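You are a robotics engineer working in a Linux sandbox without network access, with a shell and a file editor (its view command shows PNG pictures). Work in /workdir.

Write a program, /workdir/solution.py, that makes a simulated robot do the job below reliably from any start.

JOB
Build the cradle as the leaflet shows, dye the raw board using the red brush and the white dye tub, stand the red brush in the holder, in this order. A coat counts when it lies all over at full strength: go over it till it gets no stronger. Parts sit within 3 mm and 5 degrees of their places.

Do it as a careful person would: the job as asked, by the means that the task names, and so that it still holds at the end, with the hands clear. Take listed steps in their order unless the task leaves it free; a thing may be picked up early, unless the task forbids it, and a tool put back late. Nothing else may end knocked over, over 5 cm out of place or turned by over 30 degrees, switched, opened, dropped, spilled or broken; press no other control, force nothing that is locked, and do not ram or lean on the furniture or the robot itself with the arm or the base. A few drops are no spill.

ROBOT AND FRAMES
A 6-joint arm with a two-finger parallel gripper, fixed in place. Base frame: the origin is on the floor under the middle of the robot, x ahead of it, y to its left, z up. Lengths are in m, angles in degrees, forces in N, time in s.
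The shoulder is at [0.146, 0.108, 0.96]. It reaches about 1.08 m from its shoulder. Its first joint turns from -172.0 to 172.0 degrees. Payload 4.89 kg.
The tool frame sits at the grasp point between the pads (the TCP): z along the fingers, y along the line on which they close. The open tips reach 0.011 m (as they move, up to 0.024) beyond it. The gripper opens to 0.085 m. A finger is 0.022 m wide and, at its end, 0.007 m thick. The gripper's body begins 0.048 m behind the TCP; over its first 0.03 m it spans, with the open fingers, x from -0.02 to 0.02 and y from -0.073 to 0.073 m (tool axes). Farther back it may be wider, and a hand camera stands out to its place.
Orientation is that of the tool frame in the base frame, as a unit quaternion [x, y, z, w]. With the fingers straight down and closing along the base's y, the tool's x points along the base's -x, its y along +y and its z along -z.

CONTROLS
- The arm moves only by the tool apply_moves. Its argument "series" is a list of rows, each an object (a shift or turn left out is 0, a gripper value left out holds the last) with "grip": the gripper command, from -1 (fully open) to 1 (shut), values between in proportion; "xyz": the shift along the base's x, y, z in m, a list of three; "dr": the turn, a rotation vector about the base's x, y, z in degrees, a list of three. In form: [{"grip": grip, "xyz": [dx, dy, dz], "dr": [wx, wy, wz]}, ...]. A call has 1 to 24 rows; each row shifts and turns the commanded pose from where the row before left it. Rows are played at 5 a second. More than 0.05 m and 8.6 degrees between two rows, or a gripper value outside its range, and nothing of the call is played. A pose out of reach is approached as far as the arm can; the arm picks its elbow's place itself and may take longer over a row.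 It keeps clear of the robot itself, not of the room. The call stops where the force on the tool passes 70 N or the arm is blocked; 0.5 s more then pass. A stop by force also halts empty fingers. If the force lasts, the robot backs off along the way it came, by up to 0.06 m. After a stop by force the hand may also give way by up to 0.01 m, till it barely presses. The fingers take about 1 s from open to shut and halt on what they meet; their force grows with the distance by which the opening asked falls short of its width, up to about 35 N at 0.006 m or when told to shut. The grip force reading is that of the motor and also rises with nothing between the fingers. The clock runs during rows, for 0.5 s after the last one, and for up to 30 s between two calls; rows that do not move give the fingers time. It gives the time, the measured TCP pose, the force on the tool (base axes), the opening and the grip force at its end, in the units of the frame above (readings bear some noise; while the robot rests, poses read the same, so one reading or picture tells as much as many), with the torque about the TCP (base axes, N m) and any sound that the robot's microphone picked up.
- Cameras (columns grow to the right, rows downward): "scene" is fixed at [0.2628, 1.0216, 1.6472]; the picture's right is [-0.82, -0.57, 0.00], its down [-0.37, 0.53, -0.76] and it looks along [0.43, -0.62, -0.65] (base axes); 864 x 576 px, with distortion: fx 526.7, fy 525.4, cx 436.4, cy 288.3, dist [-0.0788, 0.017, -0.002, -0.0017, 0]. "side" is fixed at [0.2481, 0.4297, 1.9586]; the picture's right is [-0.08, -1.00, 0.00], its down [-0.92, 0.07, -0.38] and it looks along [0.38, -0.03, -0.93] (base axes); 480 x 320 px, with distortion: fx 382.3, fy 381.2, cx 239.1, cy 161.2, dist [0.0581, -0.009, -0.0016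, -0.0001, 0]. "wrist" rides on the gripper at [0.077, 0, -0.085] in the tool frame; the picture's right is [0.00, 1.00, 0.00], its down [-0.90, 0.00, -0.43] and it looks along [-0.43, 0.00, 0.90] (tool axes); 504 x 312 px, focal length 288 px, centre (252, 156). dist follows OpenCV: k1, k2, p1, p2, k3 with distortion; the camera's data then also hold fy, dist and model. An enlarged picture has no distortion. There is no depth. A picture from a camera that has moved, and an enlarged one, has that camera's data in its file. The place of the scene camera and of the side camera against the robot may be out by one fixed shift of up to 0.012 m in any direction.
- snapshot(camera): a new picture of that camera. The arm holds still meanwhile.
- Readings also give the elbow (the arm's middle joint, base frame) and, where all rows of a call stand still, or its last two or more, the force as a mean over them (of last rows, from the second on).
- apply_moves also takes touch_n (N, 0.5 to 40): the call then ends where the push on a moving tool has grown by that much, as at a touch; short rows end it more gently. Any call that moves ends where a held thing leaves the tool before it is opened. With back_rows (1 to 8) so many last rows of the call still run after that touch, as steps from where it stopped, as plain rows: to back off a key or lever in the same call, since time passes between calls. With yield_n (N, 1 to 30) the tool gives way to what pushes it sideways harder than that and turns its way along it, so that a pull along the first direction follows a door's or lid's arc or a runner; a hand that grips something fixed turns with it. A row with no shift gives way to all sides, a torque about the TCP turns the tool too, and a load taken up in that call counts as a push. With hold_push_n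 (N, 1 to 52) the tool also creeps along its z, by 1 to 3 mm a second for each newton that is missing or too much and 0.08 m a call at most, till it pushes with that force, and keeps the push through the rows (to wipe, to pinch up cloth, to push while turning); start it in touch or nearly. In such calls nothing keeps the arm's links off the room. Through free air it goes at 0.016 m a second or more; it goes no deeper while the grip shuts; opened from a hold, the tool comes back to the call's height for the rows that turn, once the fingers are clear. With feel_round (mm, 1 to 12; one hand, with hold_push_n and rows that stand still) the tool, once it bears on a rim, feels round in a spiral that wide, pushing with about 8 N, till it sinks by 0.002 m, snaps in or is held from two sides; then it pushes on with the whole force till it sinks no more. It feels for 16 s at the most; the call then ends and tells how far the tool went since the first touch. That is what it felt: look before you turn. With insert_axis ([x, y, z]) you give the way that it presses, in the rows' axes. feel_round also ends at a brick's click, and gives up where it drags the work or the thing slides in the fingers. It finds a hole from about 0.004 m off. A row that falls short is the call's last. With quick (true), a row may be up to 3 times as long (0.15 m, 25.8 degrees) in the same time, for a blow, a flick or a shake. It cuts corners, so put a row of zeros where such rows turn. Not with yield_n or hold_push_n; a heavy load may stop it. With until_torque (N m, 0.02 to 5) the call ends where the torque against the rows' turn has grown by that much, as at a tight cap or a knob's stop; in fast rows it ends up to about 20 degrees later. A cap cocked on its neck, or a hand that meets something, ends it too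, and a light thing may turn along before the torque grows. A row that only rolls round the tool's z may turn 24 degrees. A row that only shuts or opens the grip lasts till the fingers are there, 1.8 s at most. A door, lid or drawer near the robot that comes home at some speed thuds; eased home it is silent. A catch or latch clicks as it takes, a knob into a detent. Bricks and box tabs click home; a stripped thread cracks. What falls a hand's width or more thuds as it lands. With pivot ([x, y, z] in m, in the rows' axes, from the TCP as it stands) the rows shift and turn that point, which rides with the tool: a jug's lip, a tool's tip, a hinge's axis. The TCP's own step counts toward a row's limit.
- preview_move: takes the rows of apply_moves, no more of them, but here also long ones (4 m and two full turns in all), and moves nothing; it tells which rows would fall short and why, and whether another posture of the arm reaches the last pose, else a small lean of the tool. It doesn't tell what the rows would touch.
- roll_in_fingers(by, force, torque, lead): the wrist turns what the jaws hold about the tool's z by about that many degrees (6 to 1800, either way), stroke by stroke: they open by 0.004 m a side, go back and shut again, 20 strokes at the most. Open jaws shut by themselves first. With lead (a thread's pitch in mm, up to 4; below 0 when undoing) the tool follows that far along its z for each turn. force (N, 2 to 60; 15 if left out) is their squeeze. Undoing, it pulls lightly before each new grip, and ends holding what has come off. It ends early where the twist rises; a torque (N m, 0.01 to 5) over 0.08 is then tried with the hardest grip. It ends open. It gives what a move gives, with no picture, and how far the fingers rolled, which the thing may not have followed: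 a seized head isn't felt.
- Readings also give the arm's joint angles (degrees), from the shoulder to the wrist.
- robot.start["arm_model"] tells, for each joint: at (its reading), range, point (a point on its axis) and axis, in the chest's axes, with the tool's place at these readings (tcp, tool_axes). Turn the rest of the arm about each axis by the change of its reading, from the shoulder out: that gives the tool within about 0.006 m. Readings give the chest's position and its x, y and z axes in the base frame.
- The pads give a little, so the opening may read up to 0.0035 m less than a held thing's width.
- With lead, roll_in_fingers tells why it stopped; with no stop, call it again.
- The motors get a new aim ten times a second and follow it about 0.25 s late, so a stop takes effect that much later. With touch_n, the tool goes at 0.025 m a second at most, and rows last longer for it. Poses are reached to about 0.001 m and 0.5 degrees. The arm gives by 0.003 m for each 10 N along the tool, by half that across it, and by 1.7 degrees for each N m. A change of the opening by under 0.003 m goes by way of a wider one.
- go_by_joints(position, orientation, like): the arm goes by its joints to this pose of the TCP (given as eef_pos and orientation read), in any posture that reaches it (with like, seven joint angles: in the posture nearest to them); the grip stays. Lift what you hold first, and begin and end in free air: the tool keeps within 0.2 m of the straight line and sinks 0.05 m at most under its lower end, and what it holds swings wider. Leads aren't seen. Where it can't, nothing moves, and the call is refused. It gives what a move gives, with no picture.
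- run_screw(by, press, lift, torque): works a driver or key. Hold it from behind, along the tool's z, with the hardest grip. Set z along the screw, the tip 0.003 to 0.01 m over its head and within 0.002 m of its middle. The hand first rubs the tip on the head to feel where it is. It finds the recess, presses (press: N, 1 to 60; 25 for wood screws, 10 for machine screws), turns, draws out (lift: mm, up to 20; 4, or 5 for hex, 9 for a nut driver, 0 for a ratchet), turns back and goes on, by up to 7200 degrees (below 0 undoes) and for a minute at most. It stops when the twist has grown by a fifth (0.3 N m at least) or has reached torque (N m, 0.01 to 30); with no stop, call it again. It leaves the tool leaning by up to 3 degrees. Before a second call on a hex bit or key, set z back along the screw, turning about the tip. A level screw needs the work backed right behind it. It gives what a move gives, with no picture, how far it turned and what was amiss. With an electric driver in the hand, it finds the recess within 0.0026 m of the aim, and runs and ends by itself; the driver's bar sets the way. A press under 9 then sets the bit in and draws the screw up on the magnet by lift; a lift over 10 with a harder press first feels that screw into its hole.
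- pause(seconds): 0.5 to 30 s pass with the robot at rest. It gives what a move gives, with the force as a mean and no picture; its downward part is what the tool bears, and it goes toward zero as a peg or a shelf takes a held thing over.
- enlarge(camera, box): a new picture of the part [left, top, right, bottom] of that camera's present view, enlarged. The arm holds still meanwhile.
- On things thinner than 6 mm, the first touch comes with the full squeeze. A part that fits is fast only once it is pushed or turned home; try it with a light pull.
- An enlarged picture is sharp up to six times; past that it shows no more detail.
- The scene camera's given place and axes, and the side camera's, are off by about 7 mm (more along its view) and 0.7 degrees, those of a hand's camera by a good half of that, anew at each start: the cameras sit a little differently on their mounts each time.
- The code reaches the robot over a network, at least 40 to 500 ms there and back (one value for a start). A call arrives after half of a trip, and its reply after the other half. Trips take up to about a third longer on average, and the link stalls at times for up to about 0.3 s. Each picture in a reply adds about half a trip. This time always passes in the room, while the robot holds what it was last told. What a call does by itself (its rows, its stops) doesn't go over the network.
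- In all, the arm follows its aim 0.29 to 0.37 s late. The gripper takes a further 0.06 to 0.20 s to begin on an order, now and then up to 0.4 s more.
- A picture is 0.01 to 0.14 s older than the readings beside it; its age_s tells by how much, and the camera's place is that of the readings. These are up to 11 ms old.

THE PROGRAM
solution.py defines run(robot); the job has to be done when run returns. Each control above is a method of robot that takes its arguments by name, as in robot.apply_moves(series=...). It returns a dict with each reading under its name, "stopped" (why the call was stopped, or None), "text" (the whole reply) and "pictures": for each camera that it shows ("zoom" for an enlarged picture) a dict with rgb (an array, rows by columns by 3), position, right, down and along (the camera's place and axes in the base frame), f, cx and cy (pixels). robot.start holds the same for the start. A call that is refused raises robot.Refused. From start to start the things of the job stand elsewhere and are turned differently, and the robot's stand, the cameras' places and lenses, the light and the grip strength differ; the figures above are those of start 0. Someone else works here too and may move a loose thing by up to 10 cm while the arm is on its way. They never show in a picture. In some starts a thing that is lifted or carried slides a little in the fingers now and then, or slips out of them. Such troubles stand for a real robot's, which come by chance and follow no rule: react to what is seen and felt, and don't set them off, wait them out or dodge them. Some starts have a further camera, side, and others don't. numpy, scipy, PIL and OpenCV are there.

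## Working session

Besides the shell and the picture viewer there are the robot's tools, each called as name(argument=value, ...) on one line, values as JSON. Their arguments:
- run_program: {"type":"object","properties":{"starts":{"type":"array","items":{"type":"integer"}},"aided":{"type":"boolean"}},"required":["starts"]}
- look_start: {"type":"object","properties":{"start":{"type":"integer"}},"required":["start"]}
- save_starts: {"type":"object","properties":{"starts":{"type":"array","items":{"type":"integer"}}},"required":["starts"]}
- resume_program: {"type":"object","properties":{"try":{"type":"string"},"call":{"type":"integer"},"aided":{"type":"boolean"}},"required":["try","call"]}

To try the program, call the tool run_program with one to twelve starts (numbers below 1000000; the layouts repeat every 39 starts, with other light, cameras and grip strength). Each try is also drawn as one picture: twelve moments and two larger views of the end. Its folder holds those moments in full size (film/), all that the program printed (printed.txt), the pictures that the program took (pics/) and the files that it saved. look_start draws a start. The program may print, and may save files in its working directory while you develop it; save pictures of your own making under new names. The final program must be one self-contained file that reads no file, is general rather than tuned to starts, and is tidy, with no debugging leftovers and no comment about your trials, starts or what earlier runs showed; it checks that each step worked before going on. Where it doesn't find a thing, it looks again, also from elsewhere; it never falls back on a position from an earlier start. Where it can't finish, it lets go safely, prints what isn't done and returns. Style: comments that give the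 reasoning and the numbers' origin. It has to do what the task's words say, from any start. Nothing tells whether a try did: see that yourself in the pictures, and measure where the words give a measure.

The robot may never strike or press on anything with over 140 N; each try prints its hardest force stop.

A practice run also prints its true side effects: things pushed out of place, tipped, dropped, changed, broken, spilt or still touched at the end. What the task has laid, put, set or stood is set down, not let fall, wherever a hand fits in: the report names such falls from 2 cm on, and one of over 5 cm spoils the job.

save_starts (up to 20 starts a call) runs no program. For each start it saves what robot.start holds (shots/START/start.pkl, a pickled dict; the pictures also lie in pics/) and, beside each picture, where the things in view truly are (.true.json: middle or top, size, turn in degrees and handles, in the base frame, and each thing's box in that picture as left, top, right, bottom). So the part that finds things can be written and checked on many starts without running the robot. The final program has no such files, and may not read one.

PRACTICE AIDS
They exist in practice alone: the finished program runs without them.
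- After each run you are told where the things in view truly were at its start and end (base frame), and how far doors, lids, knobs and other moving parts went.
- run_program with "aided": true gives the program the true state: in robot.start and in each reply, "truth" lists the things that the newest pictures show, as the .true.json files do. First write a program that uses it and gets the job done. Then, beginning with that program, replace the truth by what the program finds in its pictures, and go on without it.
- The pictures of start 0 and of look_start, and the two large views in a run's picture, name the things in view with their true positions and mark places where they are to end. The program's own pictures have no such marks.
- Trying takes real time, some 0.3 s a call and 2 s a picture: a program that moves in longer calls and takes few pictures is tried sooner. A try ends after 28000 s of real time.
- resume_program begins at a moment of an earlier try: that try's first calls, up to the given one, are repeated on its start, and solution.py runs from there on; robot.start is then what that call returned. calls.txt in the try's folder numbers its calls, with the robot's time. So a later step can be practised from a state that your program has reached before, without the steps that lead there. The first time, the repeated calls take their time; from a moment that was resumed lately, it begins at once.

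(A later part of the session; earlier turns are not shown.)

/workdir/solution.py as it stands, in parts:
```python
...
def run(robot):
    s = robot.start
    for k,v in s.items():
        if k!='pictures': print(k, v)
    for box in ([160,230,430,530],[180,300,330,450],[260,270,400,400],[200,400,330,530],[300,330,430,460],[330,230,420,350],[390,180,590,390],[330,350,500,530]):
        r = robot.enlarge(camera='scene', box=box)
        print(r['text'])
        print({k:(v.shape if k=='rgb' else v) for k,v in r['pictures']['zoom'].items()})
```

```bash
cd /workdir; mkdir -p dev; cat > dev/mont.py <<'EOF'
import pickle, numpy as np, cv2, json, sys
for k in range(0,25):
    s=pickle.load(open(f'shots/{k}/start.pkl','rb'))
    print(k, s['eef_pos'], s['orientation'], s['chest position'], list(s['pictures']), s['pictures']['scene']['position'], s['pictures']['scene']['rgb'].shape, s['pictures']['wrist']['rgb'].shape, s['pictures']['wrist']['f'])
    seen={}
    for c in s['pictures']:
        t=json.load(open(f'shots/{k}/pics/000_{c}.true.json'))
        for th in t['things']:
            th.pop('box',None)
            seen[json.dumps(th)]=th
    for th in seen.values(): print('    ', th['name'], th.get('centre',th.get('top')), th['size'], th['yaw'], th.get('foot_top_z'))
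for g in range(0,24,6):
    ims=[]
    for k in range(g,g+6):
        s=pickle.load(open(f'shots/{k}/start.pkl','rb'))
        im=cv2.resize(s['pictures']['scene']['rgb'],(864,576)).copy()
        cv2.putText(im,str(k),(10,40),0,1.2,(255,255,0),2)
        ims.append(im)
    m=np.vstack([np.hstack(ims[i:i+2]) for i in (0,2,4)])
    cv2.imwrite(f'dev/m{g}.png',m[:,:,::-1])
EOF
python3 dev/mont.py
```

```text
0 [0.4621, -0.1488, 1.2427] [0.0, 1.0, 0.0, 0.0] [0.0, -0.0, 0.9601] ['scene', 'wrist', 'side'] [0.2628 1.0216 1.6472] (576, 864, 3) (312, 504, 3) 287.8
     notched bearer [0.573, 0.597, 0.812] [0.25, 0.024, 0.024] 92.0 [0.8, 0.824]
     short nail bar [0.613, 0.009, 0.818] [0.03, 0.136, 0.036] 0.0 [0.8, 0.836]
     notched bearer [0.67, 0.578, 0.812] [0.25, 0.024, 0.024] -86.0 [0.8, 0.824]
     short nail bar [0.667, 0.042, 0.818] [0.03, 0.136, 0.036] 1.0 [0.8, 0.836]
     raw board [0.615, 0.274, 0.808] [0.224, 0.056, 0.017] -95.0 [0.8, 0.817]
     red brush [0.778, -0.015, 0.886] [0.012, 0.028, 0.165] -90.0 [0.804, 0.969]
     white dye tub [0.777, 0.097, 0.828] [0.088, 0.086, 0.056] -91.0 [0.8, 0.856]
     holder [0.778, -0.015, 0.804] [0.017, 0.033] -90.0 None
1 [0.2831, 0.3272, 1.293] [0.0, 1.0, 0.0, 0.0] [-0.0, -0.0001, 0.9599] ['scene', 'wrist', 'side'] [0.0941 0.9141 1.617 ] (576, 864, 3) (312, 504, 3) 287.8
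     notched bearer [0.602, 0.503, 0.812] [0.25, 0.024, 0.024] -93.0 [0.8, 0.824]
     short nail bar [0.603, -0.07, 0.818] [0.03, 0.136, 0.036] 1.0 [0.8, 0.836]
     notched bearer [0.659, 0.484, 0.812] [0.25, 0.024, 0.024] -88.0 [0.8, 0.824]
     short nail bar [0.672, -0.036, 0.818] [0.03, 0.136, 0.036] 7.0 [0.8, 0.836]
     raw board [0.61, 0.189, 0.808] [0.224, 0.056, 0.017] -90.0 [0.8, 0.817]
     red brush [0.778, -0.115, 0.886] [0.012, 0.028, 0.165] -90.0 [0.804, 0.969]
     white dye tub [0.777, -0.025, 0.828] [0.088, 0.086, 0.056] -75.0 [0.8, 0.856]
     holder [0.778, -0.115, 0.804] [0.017, 0.033] -90.0 None
2 [0.379, 0.2984, 1.231] [0.0, 1.0, 0.0, 0.0] [0.0001, -0.0001, 0.9601] ['scene', 'wrist', 'side'] [0.1653 1.0855 2.0065] (576, 864, 3) (312, 504, 3) 287.8
     notched bearer [0.71, 0.55, 0.812] [0.25, 0.024, 0.024] -89.0 [0.8, 0.824]
     short nail bar [0.705, -0.006, 0.818] [0.03, 0.136, 0.036] 163.0 [0.8, 0.836]
     notched bearer [0.768, 0.525, 0.812] [0.25, 0.024, 0.024] -85.0 [0.8, 0.824]
     short nail bar [0.789, -0.176, 0.818] [0.03, 0.136, 0.036] 107.0 [0.8, 0.836]
     raw board [0.708, 0.244, 0.808] [0.224, 0.056, 0.017] -88.0 [0.8, 0.817]
     red brush [0.878, -0.065, 0.886] [0.012, 0.028, 0.165] -90.0 [0.804, 0.969]
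     white dye tub [0.841, 0.027, 0.828] [0.088, 0.086, 0.056] 40.0 [0.8, 0.856]
     holder [0.878, -0.065, 0.804] [0.017, 0.033] -90.0 None
3 [0.4724, 0.0436, 1.2659] [0.0, 1.0, 0.0, 0.0] [0.0002, -0.0001, 0.96] ['scene', 'wrist', 'side'] [0.1508 0.8883 1.6761] (576, 864, 3) (312, 504, 3) 287.8
     notched bearer [0.593, 0.53, 0.812] [0.25, 0.024, 0.024] -96.0 [0.8, 0.824]
     short nail bar [0.619, -0.135, 0.818] [0.03, 0.136, 0.036] -6.0 [0.8, 0.836]
     notched bearer [0.664, 0.59, 0.812] [0.25, 0.024, 0.024] 87.0 [0.8, 0.824]
     short nail bar [0.706, -0.164, 0.818] [0.03, 0.136, 0.036] 172.0 [0.8, 0.836]
     raw board [0.631, 0.241, 0.808] [0.224, 0.056, 0.017] -92.0 [0.8, 0.817]
     red brush [0.778, -0.065, 0.886] [0.012, 0.028, 0.165] -90.0 [0.804, 0.969]
     white dye tub [0.699, 0.027, 0.828] [0.088, 0.086, 0.056] 144.0 [0.8, 0.856]
     holder [0.778, -0.065, 0.804] [0.017, 0.033] -90.0 None
4 [0.4977, -0.108, 1.1947] [0.0, 1.0, 0.0, 0.0] [-0.0, -0.0, 0.9599] ['scene', 'wrist', 'side'] [0.2726 1.0824 1.9747] (576, 864, 3) (312, 504, 3) 287.8
     notched bearer [0.761, 0.546, 0.812] [0.25, 0.024, 0.024] -93.0 [0.8, 0.824]
     short nail bar [0.78, -0.042, 0.818] [0.03, 0.136, 0.036] -54.0 [0.8, 0.836]
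     notched bearer [0.827, 0.491, 0.812] [0.25, 0.024, 0.024] -90.0 [0.8, 0.824]
     short nail bar [0.897, -0.022, 0.818] [0.03, 0.136, 0.036] -169.0 [0.8, 0.836]
     raw board [0.78, 0.221, 0.808] [0.224, 0.056, 0.017] -80.0 [0.8, 0.817]
     red brush [0.928, -0.115, 0.886] [0.012, 0.028, 0.165] -90.0 [0.804, 0.969]
     white dye tub [0.902, -0.235, 0.828] [0.088, 0.086, 0.056] -78.0 [0.8, 0.856]
     holder [0.928, -0.115, 0.804] [0.017, 0.033] -90.0 None
5 [0.5138, -0.1732, 1.2234] [0.0, 1.0, 0.0, 0.0] [0.0002, -0.0, 0.9599] ['scene', 'wrist', 'side'] [0.3929 0.7639 1.7846] (576, 864, 3) (312, 504, 3) 287.8
     notched bearer [0.699, 0.462, 0.812] [0.25, 0.024, 0.024] -95.0 [0.8, 0.824]
     short nail bar [0.731, -0.079, 0.818] [0.03, 0.136, 0.036] 178.0 [0.8, 0.836]
     notched bearer [0.759, 0.496, 0.812] [0.25, 0.024, 0.024] 94.0 [0.8, 0.824]
     short nail bar [0.812, -0.266, 0.818] [0.03, 0.136, 0.036] 70.0 [0.8, 0.836]
     raw board [0.723, 0.136, 0.808] [0.224, 0.056, 0.017] -97.0 [0.8, 0.817]
     red brush [0.878, -0.165, 0.886] [0.012, 0.028, 0.165] -90.0 [0.804, 0.969]
     white dye tub [0.866, -0.069, 0.828] [0.088, 0.086, 0.056] 91.0 [0.8, 0.856]
     holder [0.878, -0.165, 0.804] [0.017, 0.033] -90.0 None
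6 [0.4389, 0.1802, 1.2143] [0.0, 1.0, 0.001, 0.0] [0.0001, -0.0001, 0.96] ['scene', 'wrist', 'side'] [-0.0034  0.9335  2.0225] (576, 864, 3) (312, 504, 3) 287.8
     notched bearer [0.602, 0.459, 0.812] [0.25, 0.024, 0.024] -88.0 [0.8, 0.824]
     short nail bar [0.766, -0.074, 0.818] [0.03, 0.136, 0.036] -7.0 [0.8, 0.836]
     notched bearer [0.657, 0.448, 0.812] [0.25, 0.024, 0.024] -91.0 [0.8, 0.824]
     short nail bar [0.627, -0.128, 0.818] [0.03, 0.136, 0.036] 78.0 [0.8, 0.836]
     raw board [0.612, 0.165, 0.808] [0.224, 0.056, 0.017] 84.0 [0.8, 0.817]
     red brush [0.778, -0.165, 0.886] [0.012, 0.028, 0.165] -90.0 [0.804, 0.969]
     white dye tub [0.789, -0.271, 0.828] [0.088, 0.086, 0.056] 77.0 [0.8, 0.856]
     holder [0.778, -0.165, 0.804] [0.017, 0.033] -90.0 None
7 [0.3883, 0.2725, 1.2158] [0.0, 1.0, 0.0, 0.0] [0.0003, 0.0, 0.96] ['scene', 'wrist', 'side'] [0.3589 0.9332 1.6372] (576, 864, 3) (312, 504, 3) 287.8
     notched bearer [0.736, 0.455, 0.812] [0.25, 0.024, 0.024] -92.0 [0.8, 0.824]
     short nail bar [0.749, -0.088, 0.818] [0.03, 0.136, 0.036] 4.0 [0.8, 0.836]
     notched bearer [0.813, 0.525, 0.812] [0.25, 0.024, 0.024] -90.0 [0.8, 0.824]
     short nail bar [0.826, -0.123, 0.818] [0.03, 0.136, 0.036] 157.0 [0.8, 0.836]
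     raw board [0.77, 0.171, 0.808] [0.224, 0.056, 0.017] -86.0 [0.8, 0.817]
     red brush [0.928, -0.115, 0.886] [0.012, 0.028, 0.165] -90.0 [0.804, 0.969]
     white dye tub [0.945, -0.025, 0.828] [0.088, 0.086, 0.056] -80.0 [0.8, 0.856]
     holder [0.928, -0.115, 0.804] [0.017, 0.033] -90.0 None
8 [0.3736, 0.3059, 1.2469] [0.0, 1.0, 0.0, 0.0] [-0.0, 0.0001, 0.9599] ['scene', 'wrist', 'side'] [0.1568 0.8683 1.5378] (576, 864, 3) (312, 504, 3) 287.8
     notched bearer [0.647, 0.383, 0.812] [0.25, 0.024, 0.024] -92.0 [0.8, 0.824]
     short nail bar [0.694, -0.258, 0.818] [0.03, 0.136, 0.036] 6.0 [0.8, 0.836]
     notched bearer [0.709, 0.481, 0.812] [0.25, 0.024, 0.024] -95.0 [0.8, 0.824]
     short nail bar [0.682, -0.099, 0.818] [0.03, 0.136, 0.036] 17.0 [0.8, 0.836]
     raw board [0.67, 0.124, 0.808] [0.224, 0.056, 0.017] 93.0 [0.8, 0.817]
     red brush [0.828, -0.165, 0.886] [0.012, 0.028, 0.165] -90.0 [0.804, 0.969]
     white dye tub [0.835, -0.065, 0.828] [0.088, 0.086, 0.056] 82.0 [0.8, 0.856]
     holder [0.828, -0.165, 0.804] [0.017, 0.033] -90.0 None
9 [0.5564, 0.0683, 1.1936] [0.0, 1.0, 0.0, 0.001] [-0.0001, -0.0002, 0.96] ['scene', 'wrist', 'side'] [0.1957 1.2582 1.8371] (576, 864, 3) (312, 504, 3) 287.8
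     notched bearer [0.66, 0.572, 0.812] [0.25, 0.024, 0.024] -91.0 [0.8, 0.824]
     short nail bar [0.653, -0.024, 0.818] [0.03, 0.136, 0.036] 177.0 [0.8, 0.836]
     notched bearer [0.709, 0.555, 0.812] [0.25, 0.024, 0.024] -89.0 [0.8, 0.824]
     short nail bar [0.731, 0.024, 0.818] [0.03, 0.136, 0.036] -14.0 [0.8, 0.836]
     raw board [0.646, 0.216, 0.808] [0.224, 0.056, 0.017] -90.0 [0.8, 0.817]
     red brush [0.828, -0.065, 0.886] [0.012, 0.028, 0.165] -90.0 [0.804, 0.969]
     white dye tub [0.841, 0.051, 0.828] [0.088, 0.086, 0.056] -77.0 [0.8, 0.856]
     holder [0.828, -0.065, 0.804] [0.017, 0.033] -90.0 None
10 [0.4653, -0.0925, 1.2235] [0.0, 1.0, -0.001, 0.0] [-0.0001, 0.0001, 0.96] ['scene', 'wrist', 'side'] [-0.0382  1.1399  2.2857] (576, 864, 3) (312, 504, 3) 287.8
     notched bearer [0.693, 0.364, 0.812] [0.25, 0.024, 0.024] -96.0 [0.8, 0.824]
     short nail bar [0.733, -0.15, 0.818] [0.03, 0.136, 0.036] -5.0 [0.8, 0.836]
     notched bearer [0.756, 0.459, 0.812] [0.25, 0.024, 0.024] -86.0 [0.8, 0.824]
     short nail bar [0.794, -0.286, 0.818] [0.03, 0.136, 0.036] 177.0 [0.8, 0.836]
     raw board [0.729, 0.104, 0.808] [0.224, 0.056, 0.017] -91.0 [0.8, 0.817]
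     red brush [0.878, -0.165, 0.886] [0.012, 0.028, 0.165] -90.0 [0.804, 0.969]
     white dye tub [0.881, -0.058, 0.828] [0.088, 0.086, 0.056] -76.0 [0.8, 0.856]
     holder [0.878, -0.165, 0.804] [0.017, 0.033] -90.0 None
11 [0.2815, 0.3955, 1.2115] [0.0, 1.0, 0.001, 0.0] [0.0001, -0.0, 0.9599] ['scene', 'wrist', 'side'] [0.3584 0.9211 1.8497] (576, 864, 3) (312, 504, 3) 287.8
     notched bearer [0.706, 0.603, 0.812] [0.25, 0.024, 0.024] -92.0 [0.8, 0.824]
     short nail bar [0.833, -0.112, 0.818] [0.03, 0.136, 0.036] 47.0 [0.8, 0.836]
     notched bearer [0.776, 0.616, 0.812] [0.25, 0.024, 0.024] -85.0 [0.8, 0.824]
     short nail bar [0.747, 0.05, 0.818] [0.03, 0.136, 0.036] -62.0 [0.8, 0.836]
     raw board [0.716, 0.276, 0.808] [0.224, 0.056, 0.017] -91.0 [0.8, 0.817]
     red brush [0.878, -0.015, 0.886] [0.012, 0.028, 0.165] -90.0 [0.804, 0.969]
     white dye tub [0.894, 0.086, 0.828] [0.088, 0.086, 0.056] -93.0 [0.8, 0.856]
     holder [0.878, -0.015, 0.804] [0.017, 0.033] -90.0 None
12 [0.3705, 0.115, 1.2952] [0.0, 1.0, 0.0, 0.0] [-0.0, 0.0, 0.9598] ['scene', 'wrist', 'side'] [-0.0737  0.9542  1.8844] (576, 864, 3) (312, 504, 3) 287.8
     notched bearer [0.754, 0.478, 0.812] [0.25, 0.024, 0.024] -97.0 [0.8, 0.824]
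     short nail bar [0.747, -0.188, 0.818] [0.03, 0.136, 0.036] 10.0 [0.8, 0.836]
     notched bearer [0.815, 0.481, 0.812] [0.25, 0.024, 0.024] -87.0 [0.8, 0.824]
     short nail bar [0.846, -0.145, 0.818] [0.03, 0.136, 0.036] -142.0 [0.8, 0.836]
     raw board [0.78, 0.075, 0.808] [0.224, 0.056, 0.017] -69.0 [0.8, 0.817]
     red brush [0.928, -0.115, 0.886] [0.012, 0.028, 0.165] -90.0 [0.804, 0.969]
     white dye tub [0.768, 0.265, 0.828] [0.088, 0.086, 0.056] 169.0 [0.8, 0.856]
     holder [0.928, -0.115, 0.804] [0.017, 0.033] -90.0 None
13 [0.2598, 0.3529, 1.2951] [0.0, 1.0, 0.001, 0.0] [-0.0, -0.0001, 0.9601] ['scene', 'wrist', 'side'] [0.2712 0.6752 1.8667] (576, 864, 3) (312, 504, 3) 287.8
     notched bearer [0.694, 0.437, 0.812] [0.25, 0.024, 0.024] -90.0 [0.8, 0.824]
     short nail bar [0.738, -0.044, 0.818] [0.03, 0.136, 0.036] 23.0 [0.8, 0.836]
     notched bearer [0.745, 0.465, 0.812] [0.25, 0.024, 0.024] -88.0 [0.8, 0.824]
     short nail bar [0.852, -0.069, 0.818] [0.03, 0.136, 0.036] -4.0 [0.8, 0.836]
     raw board [0.72, 0.169, 0.808] [0.224, 0.056, 0.017] 80.0 [0.8, 0.817]
     red brush [0.878, -0.165, 0.886] [0.012, 0.028, 0.165] -90.0 [0.804, 0.969]
     white dye tub [0.785, -0.279, 0.828] [0.088, 0.086, 0.056] 81.0 [0.8, 0.856]
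     holder [0.878, -0.165, 0.804] [0.017, 0.033] -90.0 None
14 [0.255, 0.3899, 1.1886] [0.0, 1.0, 0.0, 0.0] [-0.0, -0.0001, 0.9601] ['scene', 'wrist', 'side'] [0.2188 1.1142 1.5463] (576, 864, 3) (312, 504, 3) 287.8
     notched bearer [0.7, 0.588, 0.812] [0.25, 0.024, 0.024] 85.0 [0.8, 0.824]
     short nail bar [0.767, -0.106, 0.818] [0.03, 0.136, 0.036] -153.0 [0.8, 0.836]
     notched bearer [0.76, 0.592, 0.812] [0.25, 0.024, 0.024] -92.0 [0.8, 0.824]
     short nail bar [0.731, 0.105, 0.818] [0.03, 0.136, 0.036] 17.0 [0.8, 0.836]
     raw board [0.724, 0.311, 0.808] [0.224, 0.056, 0.017] -85.0 [0.8, 0.817]
     red brush [0.878, -0.015, 0.886] [0.012, 0.028, 0.165] -90.0 [0.804, 0.969]
     white dye tub [0.844, 0.099, 0.828] [0.088, 0.086, 0.056] -178.0 [0.8, 0.856]
15 [0.4229, 0.218, 1.2387] [0.0, 1.0, 0.0, 0.001] [0.0, -0.0, 0.96] ['scene', 'wrist', 'side'] [0.2987 0.9329 1.59  ] (576, 864, 3) (312, 504, 3) 287.8
     notched bearer [0.705, 0.511, 0.812] [0.25, 0.024, 0.024] -86.0 [0.8, 0.824]
     short nail bar [0.718, -0.114, 0.818] [0.03, 0.136, 0.036] 2.0 [0.8, 0.836]
     notched bearer [0.759, 0.477, 0.812] [0.25, 0.024, 0.024] -88.0 [0.8, 0.824]
     short nail bar [0.809, -0.138, 0.818] [0.03, 0.136, 0.036] -177.0 [0.8, 0.836]
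     raw board [0.702, 0.216, 0.808] [0.224, 0.056, 0.017] -84.0 [0.8, 0.817]
     red brush [0.878, -0.115, 0.886] [0.012, 0.028, 0.165] -90.0 [0.804, 0.969]
     white dye tub [0.9, -0.013, 0.828] [0.088, 0.086, 0.056] -2.0 [0.8, 0.856]
     holder [0.878, -0.115, 0.804] [0.017, 0.033] -90.0 None
16 [0.4439, -0.3421, 1.2241] [0.0, 1.0, 0.0, 0.0] [-0.0002, 0.0, 0.96] ['scene', 'wrist', 'side'] [0.1338 0.9095 1.9795] (576, 864, 3) (312, 504, 3) 287.8
     notched bearer [0.742, 0.391, 0.812] [0.25, 0.024, 0.024] -94.0 [0.8, 0.824]
     short nail bar [0.742, -0.204, 0.818] [0.03, 0.136, 0.036] 157.0 [0.8, 0.836]
     notched bearer [0.81, 0.455, 0.812] [0.25, 0.024, 0.024] 83.0 [0.8, 0.824]
     short nail bar [0.852, -0.126, 0.818] [0.03, 0.136, 0.036] -18.0 [0.8, 0.836]
     raw board [0.763, 0.123, 0.808] [0.224, 0.056, 0.017] -109.0 [0.8, 0.817]
     red brush [0.928, -0.215, 0.886] [0.012, 0.028, 0.165] -90.0 [0.804, 0.969]
     white dye tub [0.864, -0.338, 0.828] [0.088, 0.086, 0.056] 52.0 [0.8, 0.856]
     holder [0.928, -0.215, 0.804] [0.017, 0.033] -90.0 None
17 [0.5224, -0.2176, 1.2009] [0.0, 1.0, 0.0, 0.0] [0.0, -0.0001, 0.9599] ['scene', 'wrist', 'side'] [0.3434 1.1102 1.5299] (576, 864, 3) (312, 504, 3) 287.8
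     notched bearer [0.646, 0.591, 0.812] [0.25, 0.024, 0.024] 95.0 [0.8, 0.824]
     short nail bar [0.697, 0.069, 0.818] [0.03, 0.136, 0.036] -160.0 [0.8, 0.836]
     notched bearer [0.725, 0.608, 0.812] [0.25, 0.024, 0.024] -89.0 [0.8, 0.824]
     short nail bar [0.795, -0.097, 0.818] [0.03, 0.136, 0.036] -72.0 [0.8, 0.836]
     raw board [0.67, 0.3, 0.808] [0.224, 0.056, 0.017] -102.0 [0.8, 0.817]
     red brush [0.828, -0.015, 0.886] [0.012, 0.028, 0.165] -90.0 [0.804, 0.969]
     white dye tub [0.835, 0.084, 0.828] [0.088, 0.086, 0.056] 12.0 [0.8, 0.856]
     holder [0.828, -0.015, 0.804] [0.017, 0.033] -90.0 None
18 [0.4817, -0.1537, 1.2212] [0.0, 1.0, 0.0, 0.0] [-0.0, 0.0, 0.9599] ['scene', 'wrist', 'side'] [0.2814 0.8959 1.5593] (576, 864, 3) (312, 504, 3) 287.8
     notched bearer [0.692, 0.367, 0.812] [0.25, 0.024, 0.024] -91.0 [0.8, 0.824]
     short nail bar [0.692, -0.196, 0.818] [0.03, 0.136, 0.036] 2.0 [0.8, 0.836]
     notched bearer [0.738, 0.39, 0.812] [0.25, 0.024, 0.024] -88.0 [0.8, 0.824]
     short nail bar [0.878, -0.325, 0.818] [0.03, 0.136, 0.036] -137.0 [0.8, 0.836]
     raw board [0.728, 0.072, 0.808] [0.224, 0.056, 0.017] 85.0 [0.8, 0.817]
     red brush [0.878, -0.215, 0.886] [0.012, 0.028, 0.165] -90.0 [0.804, 0.969]
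     white dye tub [0.817, -0.118, 0.828] [0.088, 0.086, 0.056] -64.0 [0.8, 0.856]
     holder [0.878, -0.215, 0.804] [0.017, 0.033] -90.0 None
19 [0.5502, -0.1086, 1.2059] [0.0, 1.0, 0.0, 0.0] [-0.0, 0.0001, 0.9598] ['scene', 'wrist', 'side'] [0.4947 1.0797 1.5465] (576, 864, 3) (312, 504, 3) 287.8
     notched bearer [0.749, 0.517, 0.812] [0.25, 0.024, 0.024] -85.0 [0.8, 0.824]
     short nail bar [0.756, -0.009, 0.818] [0.03, 0.136, 0.036] -31.0 [0.8, 0.836]
     notched bearer [0.813, 0.526, 0.812] [0.25, 0.024, 0.024] -93.0 [0.8, 0.824]
     short nail bar [0.842, -0.016, 0.818] [0.03, 0.136, 0.036] -3.0 [0.8, 0.836]
     raw board [0.764, 0.248, 0.808] [0.224, 0.056, 0.017] -87.0 [0.8, 0.817]
     red brush [0.928, -0.065, 0.886] [0.012, 0.028, 0.165] -90.0 [0.804, 0.969]
     white dye tub [0.942, 0.038, 0.828] [0.088, 0.086, 0.056] -6.0 [0.8, 0.856]
     holder [0.928, -0.065, 0.804] [0.017, 0.033] -90.0 None
20 [0.4831, -0.2715, 1.2413] [0.0, 1.0, 0.0, 0.0] [-0.0, 0.0002, 0.96] ['scene', 'wrist', 'side'] [0.1653 0.9058 1.5405] (576, 864, 3) (312, 504, 3) 287.8
     notched bearer [0.648, 0.43, 0.812] [0.25, 0.024, 0.024] -98.0 [0.8, 0.824]
     short nail bar [0.643, -0.059, 0.818] [0.03, 0.136, 0.036] -1.0 [0.8, 0.836]
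     notched bearer [0.723, 0.483, 0.812] [0.25, 0.024, 0.024] -87.0 [0.8, 0.824]
     short nail bar [0.738, -0.038, 0.818] [0.03, 0.136, 0.036] 32.0 [0.8, 0.836]
     raw board [0.667, 0.171, 0.808] [0.224, 0.056, 0.017] -88.0 [0.8, 0.817]
     red brush [0.828, -0.115, 0.886] [0.012, 0.028, 0.165] -90.0 [0.804, 0.969]
     white dye tub [0.855, -0.009, 0.828] [0.088, 0.086, 0.056] 91.0 [0.8, 0.856]
     holder [0.828, -0.115, 0.804] [0.017, 0.033] -90.0 None
21 [0.4418, 0.1722, 1.2294] [0.0, 1.0, 0.0, 0.0] [-0.0002, 0.0002, 0.9599] ['scene', 'wrist', 'side'] [-0.0697  1.3139  2.2909] (576, 864, 3) (312, 504, 3) 287.8
     notched bearer [0.617, 0.567, 0.812] [0.25, 0.024, 0.024] -91.0 [0.8, 0.824]
     short nail bar [0.613, 0.063, 0.818] [0.03, 0.136, 0.036] -4.0 [0.8, 0.836]
     notched bearer [0.662, 0.588, 0.812] [0.25, 0.024, 0.024] -89.0 [0.8, 0.824]
     short nail bar [0.687, -0.11, 0.818] [0.03, 0.136, 0.036] 38.0 [0.8, 0.836]
     raw board [0.632, 0.296, 0.808] [0.224, 0.056, 0.017] -90.0 [0.8, 0.817]
     red brush [0.778, -0.015, 0.886] [0.012, 0.028, 0.165] -90.0 [0.804, 0.969]
     white dye tub [0.778, 0.09, 0.828] [0.088, 0.086, 0.056] -30.0 [0.8, 0.856]
     holder [0.778, -0.015, 0.804] [0.017, 0.033] -90.0 None
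22 [0.3571, 0.32, 1.1937] [0.0, 1.0, 0.0, 0.0] [0.0001, 0.0001, 0.96] ['scene', 'wrist', 'side'] [ 0.1413 -0.3829  1.731 ] (576, 864, 3) (312, 504, 3) 287.8
     notched bearer [0.701, 0.499, 0.812] [0.25, 0.024, 0.024] -91.0 [0.8, 0.824]
     short nail bar [0.707, -0.064, 0.818] [0.03, 0.136, 0.036] -174.0 [0.8, 0.836]
     notched bearer [0.757, 0.479, 0.812] [0.25, 0.024, 0.024] -87.0 [0.8, 0.824]
     short nail bar [0.824, -0.004, 0.818] [0.03, 0.136, 0.036] 38.0 [0.8, 0.836]
     raw board [0.709, 0.172, 0.808] [0.224, 0.056, 0.017] -85.0 [0.8, 0.817]
     red brush [0.878, -0.115, 0.886] [0.012, 0.028, 0.165] -90.0 [0.804, 0.969]
     white dye tub [0.862, -0.226, 0.828] [0.088, 0.086, 0.056] -156.0 [0.8, 0.856]
     holder [0.878, -0.115, 0.804] [0.017, 0.033] -90.0 None
23 [0.3264, 0.2098, 1.2265] [0.0, 1.0, 0.0, 0.0] [0.0, -0.0001, 0.9602] ['scene', 'wrist', 'side'] [-0.02    0.9801  2.0687] (576, 864, 3) (312, 504, 3) 287.8
     notched bearer [0.759, 0.541, 0.812] [0.25, 0.024, 0.024] -92.0 [0.8, 0.824]
     short nail bar [0.753, -0.007, 0.818] [0.03, 0.136, 0.036] 20.0 [0.8, 0.836]
     notched bearer [0.821, 0.57, 0.812] [0.25, 0.024, 0.024] 84.0 [0.8, 0.824]
     short nail bar [0.887, -0.121, 0.818] [0.03, 0.136, 0.036] -88.0 [0.8, 0.836]
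     raw board [0.759, 0.282, 0.808] [0.224, 0.056, 0.017] -74.0 [0.8, 0.817]
     red brush [0.928, -0.015, 0.886] [0.012, 0.028, 0.165] -90.0 [0.804, 0.969]
     white dye tub [0.871, 0.08, 0.828] [0.088, 0.086, 0.056] -112.0 [0.8, 0.856]
     holder [0.928, -0.015, 0.804] [0.017, 0.033] -90.0 None
24 [0.3358, 0.3725, 1.252] [0.0, 1.0, 0.0, 0.0] [0.0001, 0.0, 0.9602] ['scene', 'wrist', 'side'] [0.2254 0.9154 1.64  ] (576, 864, 3) (312, 504, 3) 287.8
     notched bearer [0.702, 0.495, 0.812] [0.25, 0.024, 0.024] -98.0 [0.8, 0.824]
     short nail bar [0.709, -0.04, 0.818] [0.03, 0.136, 0.036] -14.0 [0.8, 0.836]
     notched bearer [0.774, 0.487, 0.812] [0.25, 0.024, 0.024] -95.0 [0.8, 0.824]
     short nail bar [0.797, -0.036, 0.818] [0.03, 0.136, 0.036] 169.0 [0.8, 0.836]
     raw board [0.709, 0.226, 0.808] [0.224, 0.056, 0.017] -91.0 [0.8, 0.817]
     red brush [0.878, -0.115, 0.886] [0.012, 0.028, 0.165] -90.0 [0.804, 0.969]
     white dye tub [0.81, -0.2, 0.828] [0.088, 0.086, 0.056] 10.0 [0.8, 0.856]
     holder [0.878, -0.115, 0.804] [0.017, 0.033] -90.0 None
```

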